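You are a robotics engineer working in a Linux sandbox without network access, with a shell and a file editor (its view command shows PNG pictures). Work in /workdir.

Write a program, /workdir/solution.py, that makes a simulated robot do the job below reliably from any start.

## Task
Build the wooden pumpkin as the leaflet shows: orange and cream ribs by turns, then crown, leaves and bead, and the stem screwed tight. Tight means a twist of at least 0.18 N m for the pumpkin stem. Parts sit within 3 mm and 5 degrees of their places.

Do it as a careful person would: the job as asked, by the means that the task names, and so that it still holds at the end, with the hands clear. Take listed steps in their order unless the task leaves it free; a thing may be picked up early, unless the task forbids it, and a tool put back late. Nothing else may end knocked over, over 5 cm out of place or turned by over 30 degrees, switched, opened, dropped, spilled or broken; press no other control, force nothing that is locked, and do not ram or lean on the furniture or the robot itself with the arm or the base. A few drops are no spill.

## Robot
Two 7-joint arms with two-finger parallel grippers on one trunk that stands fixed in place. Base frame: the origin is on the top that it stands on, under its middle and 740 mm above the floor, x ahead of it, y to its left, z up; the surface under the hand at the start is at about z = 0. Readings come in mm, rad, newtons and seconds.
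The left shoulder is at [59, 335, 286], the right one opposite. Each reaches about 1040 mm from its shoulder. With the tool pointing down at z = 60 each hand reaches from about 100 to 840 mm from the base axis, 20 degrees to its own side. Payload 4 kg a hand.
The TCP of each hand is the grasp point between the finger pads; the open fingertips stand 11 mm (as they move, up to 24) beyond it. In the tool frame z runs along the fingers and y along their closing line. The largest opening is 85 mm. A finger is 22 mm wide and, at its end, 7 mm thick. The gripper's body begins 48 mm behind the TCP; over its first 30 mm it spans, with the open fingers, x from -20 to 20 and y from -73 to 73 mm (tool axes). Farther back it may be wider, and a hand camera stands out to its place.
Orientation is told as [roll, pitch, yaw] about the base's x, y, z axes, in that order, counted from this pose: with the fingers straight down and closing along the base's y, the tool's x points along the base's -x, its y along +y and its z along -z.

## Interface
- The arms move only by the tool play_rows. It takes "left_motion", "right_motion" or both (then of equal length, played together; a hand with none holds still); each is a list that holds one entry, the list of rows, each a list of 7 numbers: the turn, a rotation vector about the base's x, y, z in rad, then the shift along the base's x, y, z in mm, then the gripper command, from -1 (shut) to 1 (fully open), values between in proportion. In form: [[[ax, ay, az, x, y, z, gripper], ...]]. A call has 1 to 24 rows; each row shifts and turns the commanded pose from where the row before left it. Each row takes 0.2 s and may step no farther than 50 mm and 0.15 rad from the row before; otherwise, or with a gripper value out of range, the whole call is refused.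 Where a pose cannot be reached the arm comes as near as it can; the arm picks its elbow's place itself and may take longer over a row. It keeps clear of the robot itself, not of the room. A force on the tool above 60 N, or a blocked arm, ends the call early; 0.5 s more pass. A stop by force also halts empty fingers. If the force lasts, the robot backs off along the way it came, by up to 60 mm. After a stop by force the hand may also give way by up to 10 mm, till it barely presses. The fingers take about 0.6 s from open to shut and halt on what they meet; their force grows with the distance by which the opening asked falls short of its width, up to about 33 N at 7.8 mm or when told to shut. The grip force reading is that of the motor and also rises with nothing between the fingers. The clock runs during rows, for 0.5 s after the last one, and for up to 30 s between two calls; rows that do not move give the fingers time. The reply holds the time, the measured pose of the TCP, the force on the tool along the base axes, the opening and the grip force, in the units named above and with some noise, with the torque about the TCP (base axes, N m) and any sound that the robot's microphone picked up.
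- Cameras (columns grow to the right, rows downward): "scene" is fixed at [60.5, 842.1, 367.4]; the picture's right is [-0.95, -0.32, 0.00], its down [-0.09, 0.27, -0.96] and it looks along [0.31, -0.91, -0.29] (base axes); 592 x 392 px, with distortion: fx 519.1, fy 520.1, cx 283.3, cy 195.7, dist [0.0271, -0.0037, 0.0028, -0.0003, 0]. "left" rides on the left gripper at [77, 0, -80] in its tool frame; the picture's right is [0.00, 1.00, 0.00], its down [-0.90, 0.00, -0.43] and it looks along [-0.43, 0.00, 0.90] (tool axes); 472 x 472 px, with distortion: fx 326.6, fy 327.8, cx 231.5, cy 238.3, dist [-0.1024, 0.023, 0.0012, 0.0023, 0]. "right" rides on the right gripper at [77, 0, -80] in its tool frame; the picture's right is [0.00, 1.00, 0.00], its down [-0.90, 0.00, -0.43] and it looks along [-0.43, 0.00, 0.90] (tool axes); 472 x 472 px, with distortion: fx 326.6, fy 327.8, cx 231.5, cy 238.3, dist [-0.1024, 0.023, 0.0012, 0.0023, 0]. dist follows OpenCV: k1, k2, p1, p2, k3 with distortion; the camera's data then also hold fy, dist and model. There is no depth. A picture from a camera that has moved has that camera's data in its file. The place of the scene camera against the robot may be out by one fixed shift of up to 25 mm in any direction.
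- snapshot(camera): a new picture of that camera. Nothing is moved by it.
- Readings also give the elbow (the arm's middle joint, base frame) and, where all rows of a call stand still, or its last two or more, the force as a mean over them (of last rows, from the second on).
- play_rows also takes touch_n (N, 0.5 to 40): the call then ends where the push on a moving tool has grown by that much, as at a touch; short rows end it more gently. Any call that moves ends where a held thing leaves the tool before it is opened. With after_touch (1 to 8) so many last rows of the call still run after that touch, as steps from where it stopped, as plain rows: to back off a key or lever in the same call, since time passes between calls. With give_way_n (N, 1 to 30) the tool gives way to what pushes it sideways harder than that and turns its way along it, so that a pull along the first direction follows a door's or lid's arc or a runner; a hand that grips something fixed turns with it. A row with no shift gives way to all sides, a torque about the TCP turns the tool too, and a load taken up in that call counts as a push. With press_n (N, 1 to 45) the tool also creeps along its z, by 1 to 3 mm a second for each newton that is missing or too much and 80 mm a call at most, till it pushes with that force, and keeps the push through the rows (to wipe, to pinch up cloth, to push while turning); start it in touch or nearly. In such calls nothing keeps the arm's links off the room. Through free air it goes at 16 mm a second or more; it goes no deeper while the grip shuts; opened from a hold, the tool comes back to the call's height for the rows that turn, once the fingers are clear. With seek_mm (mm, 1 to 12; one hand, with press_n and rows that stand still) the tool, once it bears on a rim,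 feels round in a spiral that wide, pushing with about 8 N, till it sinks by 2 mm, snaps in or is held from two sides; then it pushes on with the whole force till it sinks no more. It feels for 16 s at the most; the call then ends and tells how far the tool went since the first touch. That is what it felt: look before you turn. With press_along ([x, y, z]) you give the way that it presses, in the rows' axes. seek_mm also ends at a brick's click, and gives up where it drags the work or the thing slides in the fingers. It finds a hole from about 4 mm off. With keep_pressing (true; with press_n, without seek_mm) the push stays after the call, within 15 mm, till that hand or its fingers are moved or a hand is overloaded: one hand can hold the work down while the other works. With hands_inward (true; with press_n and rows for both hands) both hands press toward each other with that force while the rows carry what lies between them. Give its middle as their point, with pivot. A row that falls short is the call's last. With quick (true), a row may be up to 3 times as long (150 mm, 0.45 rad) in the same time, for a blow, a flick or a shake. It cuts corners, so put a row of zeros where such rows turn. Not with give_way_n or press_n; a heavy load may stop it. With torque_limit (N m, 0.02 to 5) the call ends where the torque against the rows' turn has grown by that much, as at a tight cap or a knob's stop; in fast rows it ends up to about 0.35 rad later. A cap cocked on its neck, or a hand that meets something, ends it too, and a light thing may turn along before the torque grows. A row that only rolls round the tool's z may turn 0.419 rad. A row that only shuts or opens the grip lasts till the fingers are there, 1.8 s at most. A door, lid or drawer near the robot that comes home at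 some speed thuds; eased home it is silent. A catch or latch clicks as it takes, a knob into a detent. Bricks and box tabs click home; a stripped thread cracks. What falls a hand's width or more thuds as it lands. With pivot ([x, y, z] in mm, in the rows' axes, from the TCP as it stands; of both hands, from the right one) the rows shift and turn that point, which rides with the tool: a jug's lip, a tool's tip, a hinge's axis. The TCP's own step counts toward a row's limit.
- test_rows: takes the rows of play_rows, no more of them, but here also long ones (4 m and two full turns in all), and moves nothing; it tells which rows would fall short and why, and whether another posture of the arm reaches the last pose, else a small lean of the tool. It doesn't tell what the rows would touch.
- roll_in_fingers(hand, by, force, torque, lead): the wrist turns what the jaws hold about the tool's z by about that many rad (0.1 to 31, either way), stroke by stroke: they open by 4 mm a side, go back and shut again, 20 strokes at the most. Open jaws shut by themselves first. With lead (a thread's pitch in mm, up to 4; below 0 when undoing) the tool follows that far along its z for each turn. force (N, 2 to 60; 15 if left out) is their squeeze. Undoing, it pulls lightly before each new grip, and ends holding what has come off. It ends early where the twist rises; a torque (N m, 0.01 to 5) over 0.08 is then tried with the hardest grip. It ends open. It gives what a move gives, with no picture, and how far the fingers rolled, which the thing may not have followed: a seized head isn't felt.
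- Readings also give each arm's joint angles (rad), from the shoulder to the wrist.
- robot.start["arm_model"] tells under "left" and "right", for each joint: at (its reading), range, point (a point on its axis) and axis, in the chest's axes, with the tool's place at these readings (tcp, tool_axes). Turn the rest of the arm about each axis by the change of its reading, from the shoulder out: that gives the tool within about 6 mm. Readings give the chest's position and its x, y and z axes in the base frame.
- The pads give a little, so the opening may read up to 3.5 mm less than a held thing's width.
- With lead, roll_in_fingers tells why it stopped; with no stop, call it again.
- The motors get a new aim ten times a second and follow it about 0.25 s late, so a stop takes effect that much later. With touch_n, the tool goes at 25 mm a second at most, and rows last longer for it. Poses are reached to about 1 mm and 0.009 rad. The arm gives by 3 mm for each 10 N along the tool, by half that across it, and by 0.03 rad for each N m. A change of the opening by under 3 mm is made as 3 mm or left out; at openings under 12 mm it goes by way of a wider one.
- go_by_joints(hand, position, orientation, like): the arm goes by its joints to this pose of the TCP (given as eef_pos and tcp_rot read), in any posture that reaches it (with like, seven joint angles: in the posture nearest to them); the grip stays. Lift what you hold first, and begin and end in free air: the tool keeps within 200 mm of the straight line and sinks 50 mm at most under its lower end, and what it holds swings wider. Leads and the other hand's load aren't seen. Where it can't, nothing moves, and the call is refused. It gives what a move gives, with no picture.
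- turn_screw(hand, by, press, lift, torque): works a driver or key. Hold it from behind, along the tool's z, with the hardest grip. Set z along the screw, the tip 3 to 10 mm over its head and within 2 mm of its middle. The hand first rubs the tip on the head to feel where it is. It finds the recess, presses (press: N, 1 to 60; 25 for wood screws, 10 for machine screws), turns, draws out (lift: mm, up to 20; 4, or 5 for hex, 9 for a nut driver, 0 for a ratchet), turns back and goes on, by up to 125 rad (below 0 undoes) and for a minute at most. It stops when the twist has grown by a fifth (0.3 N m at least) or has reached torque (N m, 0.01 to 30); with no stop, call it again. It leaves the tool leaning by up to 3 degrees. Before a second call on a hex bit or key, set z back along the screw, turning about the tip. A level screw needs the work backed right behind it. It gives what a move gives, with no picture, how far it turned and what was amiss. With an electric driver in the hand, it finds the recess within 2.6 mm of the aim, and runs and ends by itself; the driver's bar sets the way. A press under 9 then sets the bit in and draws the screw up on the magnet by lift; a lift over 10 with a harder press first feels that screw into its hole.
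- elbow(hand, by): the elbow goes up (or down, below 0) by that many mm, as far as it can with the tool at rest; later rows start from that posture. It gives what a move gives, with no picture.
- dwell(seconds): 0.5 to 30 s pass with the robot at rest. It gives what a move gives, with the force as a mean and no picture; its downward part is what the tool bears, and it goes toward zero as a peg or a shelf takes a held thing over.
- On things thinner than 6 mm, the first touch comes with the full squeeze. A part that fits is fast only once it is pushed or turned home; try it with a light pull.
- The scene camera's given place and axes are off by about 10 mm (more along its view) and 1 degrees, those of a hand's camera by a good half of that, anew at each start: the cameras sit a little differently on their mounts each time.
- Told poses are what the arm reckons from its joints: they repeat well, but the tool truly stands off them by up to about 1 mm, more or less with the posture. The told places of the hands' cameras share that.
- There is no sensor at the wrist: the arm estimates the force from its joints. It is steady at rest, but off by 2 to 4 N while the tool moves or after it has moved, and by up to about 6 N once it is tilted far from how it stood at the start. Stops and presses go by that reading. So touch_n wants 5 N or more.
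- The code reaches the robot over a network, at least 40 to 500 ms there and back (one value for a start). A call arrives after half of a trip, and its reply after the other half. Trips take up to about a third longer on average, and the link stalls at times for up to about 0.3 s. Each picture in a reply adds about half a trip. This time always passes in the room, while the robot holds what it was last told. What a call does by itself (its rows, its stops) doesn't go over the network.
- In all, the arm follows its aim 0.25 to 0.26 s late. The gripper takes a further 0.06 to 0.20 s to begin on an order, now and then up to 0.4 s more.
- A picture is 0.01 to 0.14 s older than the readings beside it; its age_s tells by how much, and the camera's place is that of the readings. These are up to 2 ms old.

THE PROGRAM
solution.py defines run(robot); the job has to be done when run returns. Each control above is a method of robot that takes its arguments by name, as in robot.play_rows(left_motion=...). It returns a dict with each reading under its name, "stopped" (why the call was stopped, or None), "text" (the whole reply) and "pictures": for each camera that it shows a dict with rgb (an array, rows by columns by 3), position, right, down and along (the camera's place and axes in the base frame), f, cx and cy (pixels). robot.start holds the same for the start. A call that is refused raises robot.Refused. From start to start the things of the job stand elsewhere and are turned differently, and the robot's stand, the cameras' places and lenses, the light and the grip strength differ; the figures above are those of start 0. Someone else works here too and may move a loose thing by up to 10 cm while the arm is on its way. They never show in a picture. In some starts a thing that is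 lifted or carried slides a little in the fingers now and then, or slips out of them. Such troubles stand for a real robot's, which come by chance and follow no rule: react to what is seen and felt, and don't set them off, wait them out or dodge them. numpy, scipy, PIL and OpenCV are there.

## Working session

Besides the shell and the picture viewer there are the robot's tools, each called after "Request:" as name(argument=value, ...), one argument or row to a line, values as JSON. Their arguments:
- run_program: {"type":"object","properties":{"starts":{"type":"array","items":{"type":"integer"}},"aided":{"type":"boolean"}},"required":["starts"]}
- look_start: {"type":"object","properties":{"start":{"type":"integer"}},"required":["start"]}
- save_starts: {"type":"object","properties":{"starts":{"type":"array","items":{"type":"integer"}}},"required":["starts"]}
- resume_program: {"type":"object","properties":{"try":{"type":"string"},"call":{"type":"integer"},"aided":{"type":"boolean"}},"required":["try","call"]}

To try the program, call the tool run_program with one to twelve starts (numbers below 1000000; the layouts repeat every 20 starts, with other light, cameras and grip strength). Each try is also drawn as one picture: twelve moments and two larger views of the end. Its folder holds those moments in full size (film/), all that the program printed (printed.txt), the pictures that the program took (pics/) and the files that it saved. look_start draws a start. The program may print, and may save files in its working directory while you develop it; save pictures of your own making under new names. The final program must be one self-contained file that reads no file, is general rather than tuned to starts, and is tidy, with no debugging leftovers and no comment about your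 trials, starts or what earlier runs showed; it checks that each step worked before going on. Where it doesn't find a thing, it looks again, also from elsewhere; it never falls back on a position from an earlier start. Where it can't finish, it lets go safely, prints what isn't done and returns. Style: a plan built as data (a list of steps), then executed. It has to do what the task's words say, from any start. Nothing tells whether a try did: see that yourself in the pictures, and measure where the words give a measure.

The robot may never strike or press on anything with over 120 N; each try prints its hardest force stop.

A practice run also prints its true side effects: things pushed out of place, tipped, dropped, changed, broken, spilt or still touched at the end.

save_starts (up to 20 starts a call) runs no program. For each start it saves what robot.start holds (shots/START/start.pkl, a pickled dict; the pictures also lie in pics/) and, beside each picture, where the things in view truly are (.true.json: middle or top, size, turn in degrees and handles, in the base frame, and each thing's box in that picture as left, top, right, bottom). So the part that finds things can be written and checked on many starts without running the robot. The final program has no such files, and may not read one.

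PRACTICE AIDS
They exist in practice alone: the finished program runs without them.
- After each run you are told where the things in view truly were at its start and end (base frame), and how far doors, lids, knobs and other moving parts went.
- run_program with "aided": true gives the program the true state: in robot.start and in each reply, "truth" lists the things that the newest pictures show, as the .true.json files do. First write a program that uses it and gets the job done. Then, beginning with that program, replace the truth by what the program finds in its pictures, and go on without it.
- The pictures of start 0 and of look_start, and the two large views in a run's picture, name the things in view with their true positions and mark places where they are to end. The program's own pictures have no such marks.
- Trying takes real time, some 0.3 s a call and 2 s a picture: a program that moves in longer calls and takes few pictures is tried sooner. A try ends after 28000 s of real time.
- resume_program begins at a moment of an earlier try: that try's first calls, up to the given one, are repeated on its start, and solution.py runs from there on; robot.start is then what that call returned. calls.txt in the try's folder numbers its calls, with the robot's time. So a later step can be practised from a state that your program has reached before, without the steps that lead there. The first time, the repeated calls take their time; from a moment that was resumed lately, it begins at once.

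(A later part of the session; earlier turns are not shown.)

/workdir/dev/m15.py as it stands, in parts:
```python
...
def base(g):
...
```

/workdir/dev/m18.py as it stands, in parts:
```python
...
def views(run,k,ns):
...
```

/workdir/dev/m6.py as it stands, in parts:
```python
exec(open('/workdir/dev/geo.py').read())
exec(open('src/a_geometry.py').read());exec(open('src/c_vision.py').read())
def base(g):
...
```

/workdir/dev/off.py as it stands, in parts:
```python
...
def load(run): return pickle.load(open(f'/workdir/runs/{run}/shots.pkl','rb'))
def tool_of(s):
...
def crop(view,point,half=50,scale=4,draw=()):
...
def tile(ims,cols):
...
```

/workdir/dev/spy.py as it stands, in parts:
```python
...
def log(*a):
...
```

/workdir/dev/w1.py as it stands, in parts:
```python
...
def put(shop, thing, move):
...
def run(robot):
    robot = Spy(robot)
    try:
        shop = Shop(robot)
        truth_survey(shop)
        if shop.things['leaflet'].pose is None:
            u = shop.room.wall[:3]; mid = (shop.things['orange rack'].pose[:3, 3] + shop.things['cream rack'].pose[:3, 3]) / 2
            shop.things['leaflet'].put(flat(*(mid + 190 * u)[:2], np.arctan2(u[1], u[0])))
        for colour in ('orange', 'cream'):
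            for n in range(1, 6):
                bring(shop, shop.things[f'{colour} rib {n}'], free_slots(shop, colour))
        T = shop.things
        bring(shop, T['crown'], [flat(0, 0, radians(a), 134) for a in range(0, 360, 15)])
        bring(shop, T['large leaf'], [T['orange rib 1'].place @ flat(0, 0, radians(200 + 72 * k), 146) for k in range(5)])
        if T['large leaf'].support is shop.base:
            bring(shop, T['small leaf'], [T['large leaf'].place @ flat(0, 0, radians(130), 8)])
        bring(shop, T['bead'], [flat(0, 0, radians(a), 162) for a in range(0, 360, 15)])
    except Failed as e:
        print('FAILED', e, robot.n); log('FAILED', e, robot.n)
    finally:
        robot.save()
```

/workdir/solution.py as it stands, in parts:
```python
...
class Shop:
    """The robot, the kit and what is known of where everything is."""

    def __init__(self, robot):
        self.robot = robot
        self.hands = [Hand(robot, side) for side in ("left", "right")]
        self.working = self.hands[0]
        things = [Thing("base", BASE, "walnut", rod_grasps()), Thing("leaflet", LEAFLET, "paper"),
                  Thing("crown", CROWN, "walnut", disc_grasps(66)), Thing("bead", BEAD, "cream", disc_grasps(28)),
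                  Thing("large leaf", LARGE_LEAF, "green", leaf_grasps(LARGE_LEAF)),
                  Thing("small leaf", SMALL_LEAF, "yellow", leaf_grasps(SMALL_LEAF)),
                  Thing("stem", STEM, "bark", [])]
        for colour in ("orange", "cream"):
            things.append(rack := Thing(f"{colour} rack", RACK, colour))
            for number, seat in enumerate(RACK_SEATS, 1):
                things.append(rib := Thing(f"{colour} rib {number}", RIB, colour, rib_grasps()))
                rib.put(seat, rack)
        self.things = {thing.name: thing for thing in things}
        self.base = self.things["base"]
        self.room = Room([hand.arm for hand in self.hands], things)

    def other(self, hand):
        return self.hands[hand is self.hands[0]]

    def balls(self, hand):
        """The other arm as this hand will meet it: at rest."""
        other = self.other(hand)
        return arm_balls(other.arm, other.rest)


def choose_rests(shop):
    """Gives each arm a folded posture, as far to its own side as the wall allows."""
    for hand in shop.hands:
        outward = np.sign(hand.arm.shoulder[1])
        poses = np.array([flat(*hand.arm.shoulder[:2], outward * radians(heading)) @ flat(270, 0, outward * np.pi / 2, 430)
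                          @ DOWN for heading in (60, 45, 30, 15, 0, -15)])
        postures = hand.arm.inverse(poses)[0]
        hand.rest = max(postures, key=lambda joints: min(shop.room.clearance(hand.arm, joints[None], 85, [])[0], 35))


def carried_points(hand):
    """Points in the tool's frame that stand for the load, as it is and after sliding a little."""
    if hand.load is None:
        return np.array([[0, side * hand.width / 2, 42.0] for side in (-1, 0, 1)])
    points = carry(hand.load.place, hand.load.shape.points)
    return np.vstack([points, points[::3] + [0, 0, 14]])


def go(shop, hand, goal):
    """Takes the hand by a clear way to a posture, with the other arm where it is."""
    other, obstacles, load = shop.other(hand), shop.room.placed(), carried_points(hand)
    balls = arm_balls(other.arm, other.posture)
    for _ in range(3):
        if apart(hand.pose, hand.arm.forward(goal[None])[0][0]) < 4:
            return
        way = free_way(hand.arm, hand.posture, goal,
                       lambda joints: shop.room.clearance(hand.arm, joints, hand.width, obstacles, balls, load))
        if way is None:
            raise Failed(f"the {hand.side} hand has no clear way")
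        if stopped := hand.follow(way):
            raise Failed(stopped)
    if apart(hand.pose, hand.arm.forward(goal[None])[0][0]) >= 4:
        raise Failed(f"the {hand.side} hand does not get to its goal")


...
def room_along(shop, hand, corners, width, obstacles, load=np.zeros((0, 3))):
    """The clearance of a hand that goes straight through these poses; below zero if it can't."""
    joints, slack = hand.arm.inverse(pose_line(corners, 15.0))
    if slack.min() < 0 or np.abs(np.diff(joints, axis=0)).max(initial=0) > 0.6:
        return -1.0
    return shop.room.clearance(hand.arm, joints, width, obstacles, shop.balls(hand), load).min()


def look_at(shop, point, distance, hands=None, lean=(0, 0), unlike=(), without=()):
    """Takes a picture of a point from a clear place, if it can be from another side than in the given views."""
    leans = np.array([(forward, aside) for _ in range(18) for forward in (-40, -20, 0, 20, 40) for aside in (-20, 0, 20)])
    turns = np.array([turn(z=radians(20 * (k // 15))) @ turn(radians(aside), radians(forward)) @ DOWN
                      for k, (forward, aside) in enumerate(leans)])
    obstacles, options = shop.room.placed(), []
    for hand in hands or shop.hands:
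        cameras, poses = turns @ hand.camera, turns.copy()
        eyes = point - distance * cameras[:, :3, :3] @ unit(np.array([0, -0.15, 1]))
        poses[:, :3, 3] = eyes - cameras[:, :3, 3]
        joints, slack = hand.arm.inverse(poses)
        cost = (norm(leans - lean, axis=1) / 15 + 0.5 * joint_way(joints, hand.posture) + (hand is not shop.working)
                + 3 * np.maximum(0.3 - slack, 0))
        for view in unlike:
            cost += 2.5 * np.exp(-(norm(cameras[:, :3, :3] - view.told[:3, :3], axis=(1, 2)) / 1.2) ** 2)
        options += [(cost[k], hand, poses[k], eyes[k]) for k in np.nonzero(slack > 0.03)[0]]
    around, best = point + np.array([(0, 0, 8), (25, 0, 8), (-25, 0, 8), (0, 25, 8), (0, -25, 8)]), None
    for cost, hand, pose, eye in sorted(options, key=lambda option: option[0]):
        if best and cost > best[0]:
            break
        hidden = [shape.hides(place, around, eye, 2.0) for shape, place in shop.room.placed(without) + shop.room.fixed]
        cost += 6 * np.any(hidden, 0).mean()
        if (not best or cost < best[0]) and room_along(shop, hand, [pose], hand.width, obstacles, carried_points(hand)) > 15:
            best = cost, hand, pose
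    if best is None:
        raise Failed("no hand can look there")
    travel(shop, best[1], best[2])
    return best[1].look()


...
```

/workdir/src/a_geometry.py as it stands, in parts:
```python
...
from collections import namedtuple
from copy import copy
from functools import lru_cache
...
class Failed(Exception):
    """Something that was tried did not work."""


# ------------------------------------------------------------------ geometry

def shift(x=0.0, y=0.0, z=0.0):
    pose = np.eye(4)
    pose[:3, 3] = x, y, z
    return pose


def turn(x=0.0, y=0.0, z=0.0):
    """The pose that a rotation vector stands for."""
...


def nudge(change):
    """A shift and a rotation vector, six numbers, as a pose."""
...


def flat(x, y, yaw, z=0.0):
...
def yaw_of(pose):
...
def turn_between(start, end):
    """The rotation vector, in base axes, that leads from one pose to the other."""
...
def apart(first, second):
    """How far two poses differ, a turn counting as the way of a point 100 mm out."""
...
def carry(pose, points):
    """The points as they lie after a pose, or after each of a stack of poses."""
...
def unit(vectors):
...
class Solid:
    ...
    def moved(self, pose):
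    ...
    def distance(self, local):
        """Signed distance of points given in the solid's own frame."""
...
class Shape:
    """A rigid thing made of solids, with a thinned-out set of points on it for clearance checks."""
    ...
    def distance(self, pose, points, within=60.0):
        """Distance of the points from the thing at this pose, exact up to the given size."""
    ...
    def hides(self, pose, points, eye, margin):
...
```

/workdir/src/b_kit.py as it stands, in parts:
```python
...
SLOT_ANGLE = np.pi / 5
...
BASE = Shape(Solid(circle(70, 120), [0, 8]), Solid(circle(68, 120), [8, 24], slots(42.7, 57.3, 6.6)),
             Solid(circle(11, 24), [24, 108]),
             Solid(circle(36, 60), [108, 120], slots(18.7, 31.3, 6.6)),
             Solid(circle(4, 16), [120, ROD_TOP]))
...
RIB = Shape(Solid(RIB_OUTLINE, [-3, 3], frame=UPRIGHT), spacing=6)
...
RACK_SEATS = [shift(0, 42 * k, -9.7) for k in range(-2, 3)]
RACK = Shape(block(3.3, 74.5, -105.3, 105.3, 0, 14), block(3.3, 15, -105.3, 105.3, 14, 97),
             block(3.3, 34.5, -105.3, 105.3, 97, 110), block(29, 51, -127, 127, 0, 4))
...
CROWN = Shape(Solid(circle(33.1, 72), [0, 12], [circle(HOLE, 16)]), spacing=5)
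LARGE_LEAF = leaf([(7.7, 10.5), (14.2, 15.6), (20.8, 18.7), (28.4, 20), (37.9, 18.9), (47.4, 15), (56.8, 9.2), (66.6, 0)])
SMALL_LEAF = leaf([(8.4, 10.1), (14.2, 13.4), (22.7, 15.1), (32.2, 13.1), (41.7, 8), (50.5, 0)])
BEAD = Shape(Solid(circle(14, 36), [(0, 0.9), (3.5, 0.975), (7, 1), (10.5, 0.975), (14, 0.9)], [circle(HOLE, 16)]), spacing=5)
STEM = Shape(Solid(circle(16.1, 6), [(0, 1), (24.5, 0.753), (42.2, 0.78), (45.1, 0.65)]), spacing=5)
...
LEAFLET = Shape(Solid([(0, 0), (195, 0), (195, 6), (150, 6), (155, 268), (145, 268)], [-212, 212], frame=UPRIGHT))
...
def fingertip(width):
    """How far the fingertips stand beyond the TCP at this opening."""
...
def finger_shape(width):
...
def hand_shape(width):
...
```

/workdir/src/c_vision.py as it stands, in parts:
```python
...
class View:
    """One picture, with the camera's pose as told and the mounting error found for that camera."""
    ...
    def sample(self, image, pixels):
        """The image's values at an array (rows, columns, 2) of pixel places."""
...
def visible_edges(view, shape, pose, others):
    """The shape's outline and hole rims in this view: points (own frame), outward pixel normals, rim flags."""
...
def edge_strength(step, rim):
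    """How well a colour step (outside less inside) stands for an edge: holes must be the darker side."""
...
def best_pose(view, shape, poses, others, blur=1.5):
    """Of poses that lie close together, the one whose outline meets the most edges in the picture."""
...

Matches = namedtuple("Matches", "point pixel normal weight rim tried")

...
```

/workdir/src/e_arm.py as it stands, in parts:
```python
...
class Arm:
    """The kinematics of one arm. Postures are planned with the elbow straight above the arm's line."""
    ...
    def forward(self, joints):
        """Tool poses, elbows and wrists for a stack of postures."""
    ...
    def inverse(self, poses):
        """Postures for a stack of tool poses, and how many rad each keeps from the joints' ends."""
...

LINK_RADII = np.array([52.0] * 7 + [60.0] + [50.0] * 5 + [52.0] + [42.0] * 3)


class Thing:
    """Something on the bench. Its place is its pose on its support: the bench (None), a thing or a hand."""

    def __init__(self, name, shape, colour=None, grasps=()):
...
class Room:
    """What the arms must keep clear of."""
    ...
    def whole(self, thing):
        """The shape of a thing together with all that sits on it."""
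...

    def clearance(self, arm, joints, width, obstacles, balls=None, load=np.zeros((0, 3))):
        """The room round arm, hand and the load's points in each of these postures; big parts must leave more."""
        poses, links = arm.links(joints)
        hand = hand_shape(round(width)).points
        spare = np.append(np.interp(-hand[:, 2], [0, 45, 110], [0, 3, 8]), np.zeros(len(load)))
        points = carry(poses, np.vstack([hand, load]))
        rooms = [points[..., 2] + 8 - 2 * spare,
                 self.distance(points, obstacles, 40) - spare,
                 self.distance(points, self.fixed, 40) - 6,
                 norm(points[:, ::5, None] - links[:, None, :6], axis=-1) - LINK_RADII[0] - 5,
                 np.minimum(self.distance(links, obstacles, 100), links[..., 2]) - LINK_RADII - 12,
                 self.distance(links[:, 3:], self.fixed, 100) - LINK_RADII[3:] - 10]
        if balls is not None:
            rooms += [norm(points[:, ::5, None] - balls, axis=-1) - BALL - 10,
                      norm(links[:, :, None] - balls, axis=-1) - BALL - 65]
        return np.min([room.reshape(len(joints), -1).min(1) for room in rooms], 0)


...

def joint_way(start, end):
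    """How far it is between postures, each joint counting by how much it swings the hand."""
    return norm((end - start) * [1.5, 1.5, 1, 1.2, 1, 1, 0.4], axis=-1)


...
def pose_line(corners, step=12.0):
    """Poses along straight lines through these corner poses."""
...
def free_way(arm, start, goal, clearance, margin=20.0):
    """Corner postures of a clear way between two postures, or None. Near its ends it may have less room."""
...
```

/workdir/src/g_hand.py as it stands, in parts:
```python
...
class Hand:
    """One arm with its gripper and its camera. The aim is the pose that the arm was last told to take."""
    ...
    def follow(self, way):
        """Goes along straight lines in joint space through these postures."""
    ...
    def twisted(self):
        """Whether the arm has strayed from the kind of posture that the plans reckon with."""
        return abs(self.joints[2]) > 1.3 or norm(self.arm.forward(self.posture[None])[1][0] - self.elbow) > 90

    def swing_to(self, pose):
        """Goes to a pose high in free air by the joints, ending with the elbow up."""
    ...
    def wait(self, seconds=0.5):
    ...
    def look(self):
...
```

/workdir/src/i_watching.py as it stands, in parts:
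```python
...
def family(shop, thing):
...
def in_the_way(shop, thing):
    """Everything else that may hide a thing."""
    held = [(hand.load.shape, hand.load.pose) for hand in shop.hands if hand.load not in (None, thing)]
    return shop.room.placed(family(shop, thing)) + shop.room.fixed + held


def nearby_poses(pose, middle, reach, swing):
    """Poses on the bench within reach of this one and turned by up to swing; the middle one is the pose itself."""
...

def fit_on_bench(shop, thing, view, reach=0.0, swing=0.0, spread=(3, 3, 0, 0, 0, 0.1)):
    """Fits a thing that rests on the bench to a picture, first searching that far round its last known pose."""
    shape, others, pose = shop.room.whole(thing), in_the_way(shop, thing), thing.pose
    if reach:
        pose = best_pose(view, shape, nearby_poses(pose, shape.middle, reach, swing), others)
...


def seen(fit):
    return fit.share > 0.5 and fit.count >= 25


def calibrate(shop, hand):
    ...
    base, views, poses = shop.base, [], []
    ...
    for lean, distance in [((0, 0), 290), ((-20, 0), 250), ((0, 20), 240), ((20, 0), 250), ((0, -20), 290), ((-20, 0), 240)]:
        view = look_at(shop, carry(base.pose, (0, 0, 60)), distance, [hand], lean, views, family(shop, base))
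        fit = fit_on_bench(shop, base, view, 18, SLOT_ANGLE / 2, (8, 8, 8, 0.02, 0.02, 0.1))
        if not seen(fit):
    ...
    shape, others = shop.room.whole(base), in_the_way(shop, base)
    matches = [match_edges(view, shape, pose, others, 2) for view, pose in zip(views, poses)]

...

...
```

View /workdir/runs/014_start0/film.png

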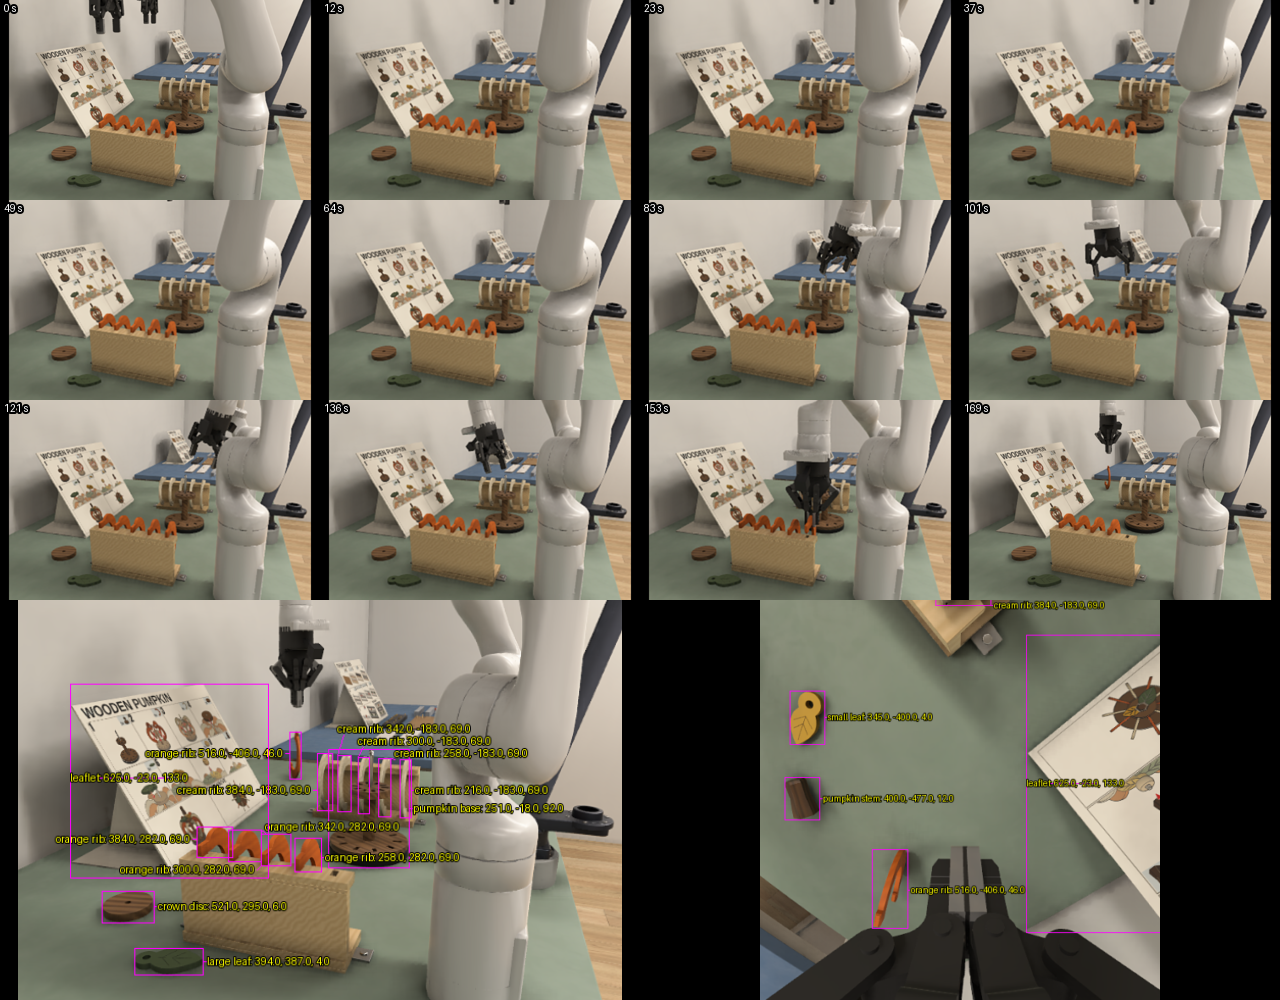

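```bash
cd /workdir
cat > dev/m22.py <<'EOF'
exec(open('dev/off.py').read())
for s in (0,3,8):
    S=load(f'014_start{s}'); r=S[0]['read']
    arms={c:Arm(r['arm_model'][c],shift(*r['chest position'])) for c in ('left','right')}
    print('==',s)
    for x in S[3:]:
        if x['n']<36 or x['n']>130: continue
        c=x['cam']; a=arms[c]; j=a.inverse(tool_of(x)[None])[0]
        print(x['n'],c,np.array(x['read'][c+'_joint angles'])*a.signs,j[0],round(norm(a.forward(j)[1][0]-x['read'][c+'_elbow'])))
EOF
python dev/m22.py; tail -12 runs/014_start0/calls.txt
```

```text
== 0
42 right [ 0.92  0.21  0.11  1.78 -0.03  1.15  0.34] [ 1.01  0.21  0.    1.79 -0.    1.14  0.32] 13
45 right [ 1.12  0.41  0.37  1.77 -0.46  1.23 -0.75] [ 1.39  0.38  0.    1.78 -0.33  1.18 -0.89] 50
49 right [ 1.35  0.8  -0.43  1.2   0.15  1.67  1.99] [ 1.14  0.78  0.    1.19 -0.08  1.66  2.2 ] 59
53 right [ 0.23  0.63  0.8   1.58 -0.15  1.3  -2.11] [ 0.73  0.49  0.    1.61  0.24  1.32 -2.5 ] 125
58 right [ 0.73  0.51  1.08  1.76 -0.7   1.45 -2.18] [ 1.47  0.29  0.    1.78 -0.34  1.23 -2.58] 146
63 right [0.33 0.45 0.49 1.77 0.12 1.13 1.08] [0.68 0.39 0.   1.79 0.32 1.17 0.87] 68
67 right [ 1.07  0.92  0.71  0.87 -0.55  1.5   0.02] [ 1.32  0.83  0.    0.89 -0.    1.43 -0.25] 94
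74 right [ 1.01  0.91  0.71  1.06 -0.56  1.35  0.06] [ 1.31  0.8   0.    1.08 -0.    1.26 -0.26] 109
== 3
42 left [-1.06  0.3  -0.18  1.66  0.06  1.18 -0.56] [-1.2   0.3   0.    1.67  0.    1.18 -0.51] 22
45 left [-1.2   0.46 -0.56  1.73  0.57  1.25  0.81] [-1.59  0.4   0.    1.75  0.35  1.15  1.03] 77
48 left [-1.2   0.52 -0.73  1.85  0.84  1.27  1.52] [-1.71  0.41  0.    1.87  0.56  1.06  1.8 ] 109
54 left [-1.37  0.55 -0.22  1.52  0.39  1.33 -2.41] [-1.52  0.53  0.    1.53  0.29  1.3  -2.32] 36
57 left [-0.77  0.43 -0.1   1.58 -0.26  1.32 -2.52] [-0.84  0.43  0.    1.58 -0.3   1.33 -2.48] 18
61 left [-0.96  0.81 -0.81  1.29  0.57  1.63 -0.03] [-1.37  0.67  0.    1.31  0.13  1.49  0.35] 132
67 left [ 0.09  0.21 -1.21  2.13  0.3   1.11  0.28] [-0.97  0.06  0.    2.16  0.11  1.07  0.54] 79
74 left [-0.07  0.33 -1.11  2.2   0.43  1.01  0.12] [-0.98  0.15  0.    2.22  0.12  0.92  0.52] 111
79 left [-0.39  0.58 -0.78  1.82  0.28  0.92 -1.65] [-0.92  0.44  0.    1.84 -0.21  0.91 -1.18] 123
86 left [-0.33  0.48 -0.81  1.71  0.19  1.1  -1.56] [-0.88  0.36  0.    1.73 -0.19  1.11 -1.19] 110
91 left [ 0.13  0.33 -1.23  2.06  0.43  1.17  0.27] [-0.86  0.12  0.    2.09  0.13  1.07  0.64] 117
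98 left [ 0.01  0.42 -1.13  2.13  0.52  1.07  0.14] [-0.87  0.2   0.    2.15  0.14  0.93  0.61] 137
== 8
42 left [-0.52 -0.2   0.2   2.2   0.04  1.14 -0.35] [-0.29 -0.19 -0.    2.19  0.    1.14 -0.29] 24
45 left [-0.95  0.06  0.04  2.21  0.28  1.12  0.68] [-0.92  0.06  0.    2.21  0.28  1.12  0.67] 4
48 left [-0.54  0.42  0.02  1.87  0.12  1.33  2.57] [-0.53  0.42  0.    1.87  0.12  1.33  2.56] 4
52 left [-1.23  0.08  0.34  2.21  0.26  1.1  -2.43] [-0.92  0.09  0.    2.2   0.29  1.11 -2.47] 5
55 left [-0.61  0.12  0.97  2.06 -0.27  1.33 -1.97] [ 0.25  0.1   0.    2.04 -0.21  1.3  -2.11] 37
58 left [-0.44  0.12  0.76  2.22 -0.34  1.13 -0.53] [ 0.25  0.11  0.    2.2  -0.27  1.1  -0.64] 28
62 left [-0.14 -0.07  1.01  2.23  0.07  0.95  2.4 ] [ 0.89 -0.01 -0.    2.21 -0.    0.95  2.47] 24
69 left [-0.05  0.02  0.93  2.36 -0.03  0.77  2.47] [ 0.84  0.03  0.    2.34 -0.01  0.77  2.42] 6
73 left [-0.55  0.15  0.33  2.3  -0.07  0.7   0.  ] [-0.26  0.15  0.    2.29  0.    0.7  -0.1 ] 13
80 left [-0.57 -0.    0.31  2.15  0.01  1.   -0.1 ] [-0.26  0.01  0.    2.14  0.01  1.   -0.11] 5
84 left [ 0.24  0.04  0.57  2.15 -0.04  0.95  2.4 ] [ 0.77  0.05  0.    2.14 -0.01  0.95  2.35] 6
91 left [ 0.23  0.1   0.54  2.27 -0.07  0.78  2.4 ] [ 0.72  0.1   0.    2.26 -0.    0.78  2.3 ] 16
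95 left [-0.45  0.09 -0.09  2.37  0.01  0.68  0.86] [-0.55  0.09  0.    2.37 -0.    0.68  0.87] 9
120 left [-0.43 -0.06 -0.1   2.22 -0.01  0.98  0.89] [-0.55 -0.07 -0.    2.22 -0.    0.98  0.87] 2
124 left [ 0.26  0.12  0.47  2.07 -0.07  0.96  2.34] [ 0.67  0.12  0.    2.06 -0.    0.96  2.25] 17
66 145.9 s dwell
67 146.2 s snapshot
68 147.8 s play_rows
69 150.0 s play_rows
70 151.2 s play_rows
71 152.6 s play_rows
72 154.0 s play_rows
73 155.3 s dwell
74 155.6 s snapshot
75 162.1 s play_rows
76 164.6 s play_rows
77 169.2 s play_rows
```

```bash
cd /workdir; grep -A22 "orange rib 5 left" runs/014_start8/log.txt | tail -17 | cut -c1-70 | paste - - ; cat > dev/m23.py <<'EOF'
exec(open('dev/off.py').read())
S=load('014_start8'); st=pickle.load(open('runs/014_start8/states.pkl','rb')); st=st[max(st)]
M=np.array(st['hands']['left'][2]); base=np.array(st['things']['base'][0])
parts=[np.array(p) for n,(p,s) in st['things'].items() if s=='base']
sh=Shape(*BASE.solids,*(RIB.solids[0].moved(p) for p in parts))
s=S[-1]; T=tool_of(s); v=View(s['pic'],M,[(finger_shape(6),T)])
print((inv(base)@T).round(2), base[:2,3], np.degrees(yaw_of(base)), [t for t in s['truth'] if 'base' in t['name']])
ims=[crop(v,carry(base,(0,0,100)),150,2.0.__int__(),[]), crop(v,carry(base,(0,0,100)),150,2,[(sh,base)])]
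cv2.imwrite('/tmp/a.png',tile(ims,2))
EOF
python dev/m23.py
```

```text
   probe 0 [-1.16 -1.63  9.17] [-0.6  0.3  1.2] True	   probe 1 [ 0.18 -1.84  9.1 ] [0.1 0.  0.8] True
   probe 2 [-0.73 -0.78  9.13] [ 0.1 -1.3  1. ] True	   probe 3 [-1.37 -0.43  9.13] [-0.3 -0.7  1.3] True
   probe 4 [-2.64 -1.99  9.23] [-1.1 -1.   1.5] True	   probe 5 [-2.   -3.19  9.17] [0.3 0.  1.1] True
   probe 6 [-0.66 -2.83  9.07] [-0.6 -0.8  0.8] True	   probe 7 [ 1.03 -1.84  9.37] [-0.2 -0.4  0.1] True
   probe 8 [ 0.61 -0.29  9.07] [-0.5  0.4  1.3] True	   probe 9 [-0.38  0.42  8.93] [-0.1 -0.2  1.2] True
   probe 10 [-2.01  0.77  9.03] [ 0.1 -0.4  1.1] True	   probe 11 [-3.28 -0.24  9.03] [-0.8  0.2  0.7] True
   probe 12 [-3.42 -1.09  8.93] [-0.9 -0.7  0.9] True	   probe 13 [-2.71 -2.92  9.23] [-0.3  0.6  1.1] True
   probe 14 [-2.07 -3.98  9.13] [-0.8 -0.2  1. ] True	   probe 15 [-0.58 -4.05  9.13] [ 0.1 -0.7  1.4] True
   probe 16 [ 0.48 -3.13  9.13] [ 0.8 -0.1  1.4] True	
[[  0.98  -0.    -0.17 -64.97]
 [  0.    -1.     0.     1.48]
 [ -0.17  -0.    -0.98 153.2 ]
 [  0.     0.     0.     1.  ]] [251.71 271.81] -44.74500280036797 [{'name': 'pumpkin base', 'centre': [251.0, 271.0, 92.0], 'size': [140.0, 140.0, 184.0], 'yaw': -45.0, 'tilt': 0, 'foot_top_z': [0.0, 184.0]}]
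```

View /tmp/a.png

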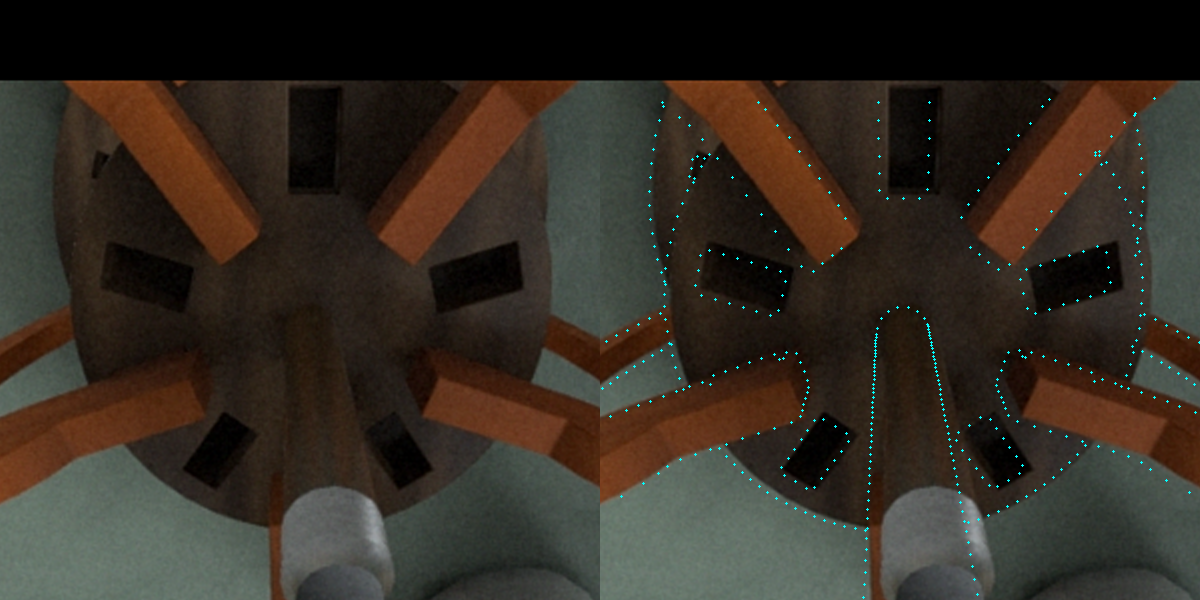

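```bash
cd /workdir; python - <<'EOF'
p='src/c_vision.py'; s=open(p).read()
a=s.index('Matches = namedtuple'); 
s=s[:a]+'''Matches = namedtuple("Matches", "point pixel normal weight reach tried")


def match_edges(view, shape, pose, others, within):
    """For each visible edge point, the picture's nearest strong edge within so many mm (or two pixels) across it."""
    point, normal, rim = visible_edges(view, shape, pose, others)
    if not len(point):
        return Matches(point, normal, normal, np.zeros(0), np.zeros(0), 0)
    placed = carry(pose, point)
    pixels = view.pixels(placed)
    reach = np.clip(within * view.focal[0] / norm(placed - view.pose[:3, 3], axis=1), 2, 14)[:, None]
    offsets = np.arange(-reach.max() - 1.5, reach.max() + 1.51, 0.25)
    lines = pixels[:, None] + offsets[:, None] * normal[:, None]
    aside = normal[:, None, ::-1] * [0.8, -0.8]
    profile = sum(view.sample(view.smooth, lines + k * aside) for k in (-1, 0, 1)) / 3
    strength = edge_strength(4 * gaussian_filter1d(profile, 2.0, axis=1, order=1, mode="nearest"), rim[:, None])
    peaks = (strength >= np.roll(strength, 1, 1)) & (strength > np.roll(strength, -1, 1)) & (np.abs(offsets) <= reach)
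    best = (peaks * strength * np.exp(-0.7 * (offsets / reach) ** 2)).argmax(1).clip(1, len(offsets) - 2)
    rows = np.arange(len(point))
    before, top, after = (strength[rows, best + k] for k in (-1, 0, 1))
    offset = offsets[best] + 0.125 * (before - after) / np.minimum(before - 2 * top + after, -1e-6)
    found = peaks[rows, best] & (top > 2.0)
    weight = top / (top + 5.0)
    return Matches(point[found], (pixels + offset[:, None] * normal)[found], normal[found],
                   weight[found], reach[found, 0], len(point))


def misfit(view, pose, matches, camera=None):
    """Pixel distances between the matched edges and the model at this pose."""
    return ((view.pixels(carry(pose, matches.point), camera) - matches.pixel) * matches.normal).sum(1)


Fit = namedtuple("Fit", "pose share count")


def fit_pose(views, shape, pose, spread, others=(), axes=None, stages=(3.0, 2.0, 1.0, 0.0)):
    """Moves a shape till its edges meet those in the pictures.

    spread gives the expected error along and about the axes (the base's, through the shape's middle,
    unless a frame is given); zero keeps that freedom fixed. The result tells which share of the
    visible edge was found, and at how many points.
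    """
    spread = np.asarray(spread, float)
    free = spread > 0
    axes = shift(*carry(pose, shape.middle)) if axes is None else axes
    start = inv(axes) @ pose

    def posed(amounts):
        change = np.zeros(6)
        change[free] = amounts * spread[free]
        return axes @ nudge(change) @ start

    def errors(amounts):
        moved = posed(amounts)
        return np.concatenate([4.0 * found.weight / found.reach * misfit(view, moved, found) for view, found in matched]
                              + [np.repeat(amounts, 9) / 3])

    amounts = np.zeros(free.sum())
    for within in stages:
        matched = [(view, match_edges(view, shape, posed(amounts), others, within)) for view in views]
        if free.any():
            amounts = least_squares(errors, amounts, loss="cauchy", max_nfev=25).x
    pose = posed(amounts)
    close = sum(int((np.abs(misfit(view, pose, found)) < 1.2).sum()) for view, found in matched)
    return Fit(pose, close / max(1, sum(found.tried for _, found in matched)), close)
'''
open(p,'w').write(s)

p='src/e_arm.py'; s=open(p).read()
a=s.index('    def clearance(self'); b=s.index('def joint_way')
s=s[:a]+'''    def clearance(self, arm, joints, width, around, load=NO_POINTS):
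        """The room round arm, hand and the load's points in each of these postures; big parts must leave more."""
        poses, links = arm.links(joints)
        hand = hand_shape(round(width)).points
        spare = np.append(np.interp(-hand[:, 2], [0, 45, 110], [0, 3, 8]), np.zeros(len(load)))
        points = carry(poses, np.vstack([hand, load]))
        strayed = np.stack([carry(turn(z=lag), links[:, 7] - arm.shoulder) for lag in (-0.7, 0.7)], 1) + arm.shoulder
        rooms = [points[..., 2] + 8 - 2 * spare,
                 self.distance(points, around.shapes, 40) - spare,
                 self.distance(points, self.fixed, 40) - 6,
                 norm(points[:, ::5, None] - links[:, None, :6], axis=-1) - LINK_RADII[0] - 5,
                 np.minimum(self.distance(links, around.shapes, 100), links[..., 2]) - LINK_RADII - 12,
                 self.distance(links[:, 3:], self.fixed, 100) - LINK_RADII[3:] - 10,
                 self.distance(strayed, [], 100) - LINK_RADII[7] - 12,
                 norm(points[:, ::5, None] - around.links, axis=-1) - LINK_RADII - 22,
                 norm(links[:, :, None] - around.links, axis=-1) - LINK_RADII - LINK_RADII[:, None] - 25]
        return np.min([room.reshape(len(joints), -1).min(1) for room in rooms], 0)


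'''+s[b:]
s=s.replace('''[42.0] * 3)
''','''[42.0] * 3)
NO_POINTS = np.zeros((0, 3))

# What is around an arm: shapes with their poses, and the links of the other arm.
Around = namedtuple("Around", "shapes links")
''')
open(p,'w').write(s)

p='src/g_hand.py'; s=open(p).read()
s=s.replace("return abs(self.joints[2]) > 1.3 or norm(self.arm.forward(self.posture[None])[1][0] - self.elbow) > 90","return abs(self.joints[2]) > 1.4 or norm(self.arm.forward(self.posture[None])[1][0] - self.elbow) > 170")
open(p,'w').write(s)
EOF
cat > src/f_grasps.py <<'EOF'


# ------------------------------------------------------------------ ways to hold each part

# A grasp: the tool's pose in the part's frame, the opening before and the width in the grip, a cost,
# and whether a part that is held like this can be fitted to the pumpkin.
Grasp = namedtuple("Grasp", "pose opening width cost fits")
DOWN = np.diag([-1.0, 1.0, -1.0, 1.0])
FLIPS = (np.eye(4), turn(z=np.pi))
LEANS = (0, 10, -10, 20, -20, 30, -30, 40, -40)

# How a rib and the stem lie on the bench.
RIB_LYING = [shift(z=3) @ turn(x=side * np.pi / 2) @ shift(-68, 0, -80) for side in (1, -1)]
STEM_LYING = shift(z=13) @ turn(y=radians(94)) @ shift(z=-22.5)


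def edge_grasp(pose, x, y, heading, width, lean, flip, cost=0.0, fits=True):
    """Takes a thing that lies at this pose by its edges, around the point x, y, fingertips just off the top."""
    lean = radians(lean)
    corner = shift(x, y, 1.0) @ turn(z=heading) @ shift(x=-np.clip(12 * lean, -2, 2)) @ turn(y=lean)
    tool = corner @ shift(x=-np.clip(40 * lean, -8.5, 8.5)) @ DOWN @ shift(z=-fingertip(width)) @ flip
    return Grasp(inv(pose) @ tool, min(85, width + 20), width, cost + (lean / 0.3) ** 2, fits)


def rib_grasps():
    """By the faces at the top of the arch, leaning in the rib's plane; or across the band, as it lies flat."""
    grasps = [Grasp(shift(68, 0, 126) @ turn(y=radians(lean)) @ DOWN @ shift(z=-12) @ flip, 20, 6,
                    (lean / 20) ** 2 + 1.5 * (flip is FLIPS[0]), True)
              for lean in (0, 10, -10, 20, -20, 30, 40) for flip in FLIPS]
    for pose in RIB_LYING:
        for x, z, slope in ((88.2, 85.5, 90), (84.4, 64.6, 70), (75.7, 48.9, 51), (63.2, 37.3, 35)):
            along = pose[:3, :3] @ [np.cos(radians(slope)), 0, np.sin(radians(slope))]
            grasps += [edge_grasp(pose, *carry(pose, (x, 0, z))[:2], np.arctan2(along[1], along[0]), 21, lean, flip, 1, False)
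                       for lean in LEANS[:7] for flip in FLIPS]
    return grasps


def disc_grasps(width):
    return [edge_grasp(np.eye(4), 0, 0, radians(heading), width, lean, FLIPS[0])
            for heading in range(0, 360, 12) for lean in LEANS]


def leaf_grasps(shape):
    """Across the blade, or at some angle across the eye."""
    outline = shape.solids[0].outline
    widest = outline[outline[:, 1].argmax()]
    holds = [(widest[0] - 2, 0, 2 * widest[1], 0.0)]
    holds += [(-3 * np.cos(heading), heading, 27, 2.0) for heading in radians([0, 15, -15])]
    return [edge_grasp(np.eye(4), x, 0, heading, width, lean, flip, cost)
            for x, heading, width, cost in holds for lean in LEANS for flip in FLIPS]


def stem_grasps():
    """Along its axis, to screw it on; or from the side, leaning far enough to stand it up."""
    grasps = [Grasp(flat(0, 0, radians(heading), 24) @ DOWN @ shift(z=-fingertip(22)), 42, 22, 0.0, True)
              for heading in range(0, 360, 60)]
    return grasps + [edge_grasp(STEM_LYING, 10 - 0.17 * lean, 0, 0, 22, lean, flip, abs(lean) / 15 - (lean / 17) ** 2, False)
                     for lean in (*LEANS, 45, 50, 55, 60) for flip in FLIPS]


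def rod_grasps():
    """By the smooth part of the rod."""
    return [Grasp(flat(0, 0, radians(heading), 155) @ turn(y=radians(lean)) @ DOWN @ shift(z=-8), 32, 8, (lean / 20) ** 2, False)
            for heading in range(0, 360, 30) for lean in (0, 20, -20)]
EOF
cat > src/h_moving.py <<'EOF'


# ------------------------------------------------------------------ the shop, and moving about in it

class Shop:
    """The robot, the kit and what is known of where everything is."""

    def __init__(self, robot):
        self.robot = robot
        self.hands = [Hand(robot, side) for side in ("left", "right")]
        self.working = self.hands[0]
        things = [Thing("base", BASE, "walnut", rod_grasps()), Thing("leaflet", LEAFLET, "paper"),
                  Thing("crown", CROWN, "walnut", disc_grasps(66)), Thing("bead", BEAD, "cream", disc_grasps(28)),
                  Thing("large leaf", LARGE_LEAF, "green", leaf_grasps(LARGE_LEAF)),
                  Thing("small leaf", SMALL_LEAF, "yellow", leaf_grasps(SMALL_LEAF)),
                  Thing("stem", STEM, "bark", stem_grasps())]
        for colour in ("orange", "cream"):
            things.append(rack := Thing(f"{colour} rack", RACK, colour))
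            for number, seat in enumerate(RACK_SEATS, 1):
                things.append(rib := Thing(f"{colour} rib {number}", RIB, colour, rib_grasps()))
                rib.put(seat, rack)
        self.things = {thing.name: thing for thing in things}
        self.base = self.things["base"]
        self.room = Room([hand.arm for hand in self.hands], things)

    def other(self, hand):
        return self.hands[hand is self.hands[0]]

    def around(self, hand, without=(), posture=None):
        """What a hand must keep clear of. The other arm rests, unless it holds something or has a posture given."""
        other = self.other(hand)
        if posture is None:
            posture = other.posture if other.load and other.load not in without else other.rest
        (tool,), (links,) = other.arm.links(posture[None])
        shapes = self.room.placed(without) + [(hand_shape(round(other.width)), tool)]
        if other.load and other.load not in without:
            shapes.append((other.load.shape, tool @ other.load.place))
        return Around(shapes, links)


def choose_rests(shop):
    """Gives each arm a folded posture, as far to its own side as the wall allows."""
    for hand in shop.hands:
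        outward, around = np.sign(hand.arm.shoulder[1]), Around([], np.full((len(LINK_RADII), 3), 1e4))
        poses = np.array([flat(*hand.arm.shoulder[:2], outward * radians(heading)) @ flat(270, 0, outward * np.pi / 2, 430)
                          @ DOWN for heading in (60, 45, 30, 15, 0, -15, -30)])
        postures = hand.arm.inverse(poses)[0]
        room = shop.room.clearance(hand.arm, postures, 85, around)
        hand.rest = postures[np.argmax(room > min(room.max() - 5, 35))]


def carried_points(hand):
    """Points in the tool's frame that stand for the load, as it is and after sliding a little."""
    if hand.load is None:
        return np.array([[0, side * hand.width / 2, 42.0] for side in (-1, 0, 1)])
    points = carry(hand.load.place, hand.load.shape.points)
    return np.vstack([points, points[::3] + [0, 0, 10]])


def go(shop, hand, goal):
    """Takes the hand by a clear way to a posture, with the other arm where it is."""
    around, load = shop.around(hand, posture=shop.other(hand).posture), carried_points(hand)
    for tries_left in (3, 2, 1, 0):
        if apart(hand.pose, hand.arm.forward(goal[None])[0][0]) < 5:
            return
        way = free_way(hand.arm, hand.posture, goal,
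                       lambda joints: shop.room.clearance(hand.arm, joints, hand.width, around, load))
        if way is None or not tries_left:
            raise Failed(f"the {hand.side} hand has no clear way")
        if stopped := hand.follow(way):
            raise Failed(stopped)


def rest(shop, hand):
    go(shop, hand, hand.rest)
    if hand.twisted:
        with suppress(shop.robot.Refused):
            hand.swing_to(hand.aim)


def travel(shop, hand, pose):
    """Takes the hand to a pose. The other arm first gets out of the way, unless it holds something."""
    if shop.other(hand).load is None:
        rest(shop, shop.other(hand))
        shop.working = hand
    if hand.twisted and hand.load is None:
        rest(shop, hand)
    go(shop, hand, hand.arm.inverse(pose[None])[0][0])


def room_along(shop, hand, corners, width, around, load=NO_POINTS):
    """The clearance of a hand that goes straight through these poses; below zero if it can't."""
    joints, slack = hand.arm.inverse(pose_line(corners, 15.0))
    if slack.min() < 0 or np.abs(np.diff(joints, axis=0)).max(initial=0) > 0.6:
        return -1.0
    return shop.room.clearance(hand.arm, joints, width, around, load).min()


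def effort(hand, poses):
    """How awkward each of these poses is for the hand, infinite if it is out of reach; and the postures."""
    joints, slack = hand.arm.inverse(poses)
    stretch = norm(poses[:, :2, 3] - hand.arm.shoulder[:2], axis=1)
    return np.where(slack > 0.02, 4 * np.maximum(0.3 - slack, 0) + np.maximum(stretch - 450, 0) / 250, np.inf), joints


VIEW_LEANS = np.array([(forward, aside) for _ in range(18) for forward in (-40, -20, 0, 20, 40) for aside in (-20, 0, 20)])
VIEW_TURNS = np.array([turn(z=radians(20 * (k // 15))) @ turn(radians(aside), radians(forward)) @ DOWN
                       for k, (forward, aside) in enumerate(VIEW_LEANS)])


def leaning(lean=(0, 0), unlike=()):
    """The wish for a view with the tool leaning about so, and from another side than in the given views."""
    def cost(cameras):
        likeness = [np.exp(-(norm(cameras[:, :3, :3] - view.told[:3, :3], axis=(1, 2)) / 1.2) ** 2) for view in unlike]
        return norm(VIEW_LEANS - lean, axis=1) / 15 + 2.5 * sum(likeness)
    return cost


def look_at(shop, point, distance, wish=leaning(), hands=None, without=()):
    """Takes a picture of a point from a clear place, with a free hand."""
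    options = []
    for hand in hands or [hand for hand in shop.hands if hand.load is None]:
        cameras, poses = VIEW_TURNS @ hand.camera, VIEW_TURNS.copy()
        eyes = point - distance * cameras[:, :3, :3] @ unit(np.array([0, -0.15, 1]))
        poses[:, :3, 3] = eyes - cameras[:, :3, 3]
        costs, joints = effort(hand, poses)
        costs += wish(cameras) + 0.5 * joint_way(joints, hand.posture) + (hand is not shop.working)
        options += [(costs[k], hand, poses[k], eyes[k]) for k in np.nonzero(np.isfinite(costs))[0]]
    spots, best = point + np.array([(0, 0, 8), (25, 0, 8), (-25, 0, 8), (0, 25, 8), (0, -25, 8)]), None
    for cost, hand, pose, eye in sorted(options, key=lambda option: option[0]):
        if best and cost > best[0]:
            break
        screens = shop.room.placed(without) + shop.room.fixed
        cost += 6 * np.any([shape.hides(place, spots, eye, 2.0) for shape, place in screens], 0).mean()
        if not best or cost < best[0]:
            if room_along(shop, hand, [pose], hand.width, shop.around(hand), carried_points(hand)) > 15:
                best = cost, hand, pose
    if best is None:
        raise Failed("no hand can look there")
    travel(shop, best[1], best[2])
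    return best[1].look()
EOF
sed -i 's/^from copy import copy/from contextlib import suppress\nfrom copy import copy/' src/a_geometry.py
python - <<'EOF'
p='/workdir/src/i_watching.py'; s=open(p).read()
a=s.index('def fit_on_bench'); b=s.index('def seen')
s=s[:a]+'''def fit_on_bench(shop, thing, view, spread, reach=0.0, swing=0.0):
    """Fits a thing that rests on the bench to a picture, first searching that far round its last known pose."""
    shape, others, pose = shop.room.whole(thing), in_the_way(shop, thing), thing.pose
    if shape is not thing.shape or thing is shop.base:
        pose = flat(*pose[:2, 3], yaw_of(pose))
    if reach:
        pose = best_pose(view, shape, nearby_poses(pose, shape.middle, reach, swing), others)
    return fit_pose([view], shape, pose, spread, others)


'''+s[b:]
s=s.replace("look_at(shop, carry(base.pose, (0, 0, 60)), distance, [hand], lean, views, family(shop, base))","look_at(shop, carry(base.pose, (0, 0, 60)), distance, leaning(lean, views), [hand], family(shop, base))")
s=s.replace("fit_on_bench(shop, base, view, 18, SLOT_ANGLE / 2, (8, 8, 8, 0.02, 0.02, 0.1))","fit_on_bench(shop, base, view, (8, 8, 8, 0.02, 0.02, 0.1), 20, SLOT_ANGLE / 2)")
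s=s.replace("match_edges(view, shape, pose, others, 2)","match_edges(view, shape, pose, others, 0)")
s=s.replace('''    held = [(hand.load.shape, hand.load.pose) for hand in shop.hands if hand.load not in (None, thing)]
    return shop.room.placed(family(shop, thing)) + shop.room.fixed + held''','''    held = [(hand.load.shape, hand.load.pose) for hand in shop.hands if hand.load not in (None, thing)]
    held += [(finger_shape(round(hand.width)), hand.pose) for hand in shop.hands if hand.load is thing]
    return shop.room.placed(family(shop, thing)) + shop.room.fixed + held''')
s+='''

def measure(shop, thing, view):
    """Takes the pose of a thing on the bench from a close picture."""
    if thing.shape in (BASE, RACK):
        fit = fit_on_bench(shop, thing, view, (3, 3, 1, 0.003, 0.003, 0.05))
    elif thing.shape in (CROWN, BEAD):
        fit = fit_on_bench(shop, thing, view, (3, 3, 0, 0, 0, 0), 8)
    else:
        fit = fit_on_bench(shop, thing, view, (3, 3, 0, 0, 0, 0.1), 8, 0.15)
    log("   measure", thing.name, round(fit.share, 2), fit.count, (inv(thing.pose) @ fit.pose)[:3, 3], 1000 * turn_between(thing.pose, fit.pose))
    if not seen(fit):
        raise Lost(thing)
    thing.put(fit.pose)


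def fit_in_hand(shop, hand, view, spread, search=False):
    """Fits the hand's load to a picture; the search covers the ways in which it can slide between the pads."""
    thing, pads = hand.load, hand.pose @ shift(z=fingertip(hand.width) - 8)
    pose, others = thing.pose, in_the_way(shop, thing)
    if search:
        slides = itertools.product(np.linspace(-12, 12, 17), np.linspace(-12, 12, 17), np.linspace(-0.24, 0.24, 17))
        poses = pads @ np.array([shift(x, 0, z) @ turn(y=angle) for x, z, angle in slides]) @ inv(pads) @ pose
        pose = best_pose(view, thing.shape, poses, others)
    fit = fit_pose([view], thing.shape, pose, spread, others, pads)
    change = inv(pads) @ fit.pose @ inv(thing.pose) @ pads
    log("   hold", thing.name, round(fit.share, 2), fit.count, change[:3, 3], 1000 * turn_between(np.eye(4), change), "width", hand.width, true_offset(shop, hand, fit.pose))
    return fit


def edge_on(hand):
    """Whether the hand holds a rib by its faces, so that its own camera sees only the rib's edge."""
    return hand.load.shape is RIB and abs(hand.load.place[1, 1]) > 0.9


def check_hold(shop, hand, view):
    """Corrects the load's pose in the fingers from the hand's own picture. Tells whether that was enough."""
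    thing = hand.load
    if edge_on(hand):
        fit = fit_in_hand(shop, hand, view, (2, 1, 2, 0.003, 0, 0.003))
        place = inv(hand.pose) @ fit.pose
        slid = (place - thing.place)[[0, 2], 3]
        if not seen(fit) or norm(slid) > 2.2:
            return False
        place[[0, 2], 3] -= slid
    else:
        fit = fit_in_hand(shop, hand, view, (2, 1, 1, 0.015, 0.04, 0.05))
        if fit.share < 0.75:
            searched = fit_in_hand(shop, hand, view, (3, 1, 3, 0.015, 0.1, 0.1), True)
            fit = max(fit, searched, key=lambda either: either.share)
        if not seen(fit):
            return False
        place = inv(hand.pose) @ fit.pose
    thing.put(place, hand)
    return True


def look_from_side(shop, hand):
    """Measures the load's pose in the fingers with the other hand's camera."""
    thing, other = hand.load, shop.other(hand)
    view = look_at(shop, thing.middle, 230, lambda cameras: 8 - 8 * np.abs(cameras[:, :3, 2] @ hand.pose[:3, 1]), [other])
    hand.wait()
    fit = fit_in_hand(shop, hand, view, (3, 0.7, 3, 0.003, 0.1, 0.003), True)
    if not seen(fit):
        raise Failed(f"the {thing.name} is not to be seen in the fingers")
    place = inv(hand.pose) @ fit.pose
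    place[1] = thing.place[1]
    thing.put(nudge([*place[:3, 3], *Rotation.from_matrix(place[:3, :3]).as_rotvec()]), hand)
    rest(shop, other)
'''
open(p,'w').write(s)
p='/workdir/src/a_geometry.py'; s=open(p).read()
s=s.replace('''did not work."""
''','''did not work."""


class Lost(Failed):
    """A thing is not where it was thought to be."""

    def __init__(self, thing):
        super().__init__(f"the {thing.name} is not where it was")
        self.thing = thing
''')
open(p,'w').write(s)
EOF
```

```text
(no output)
```

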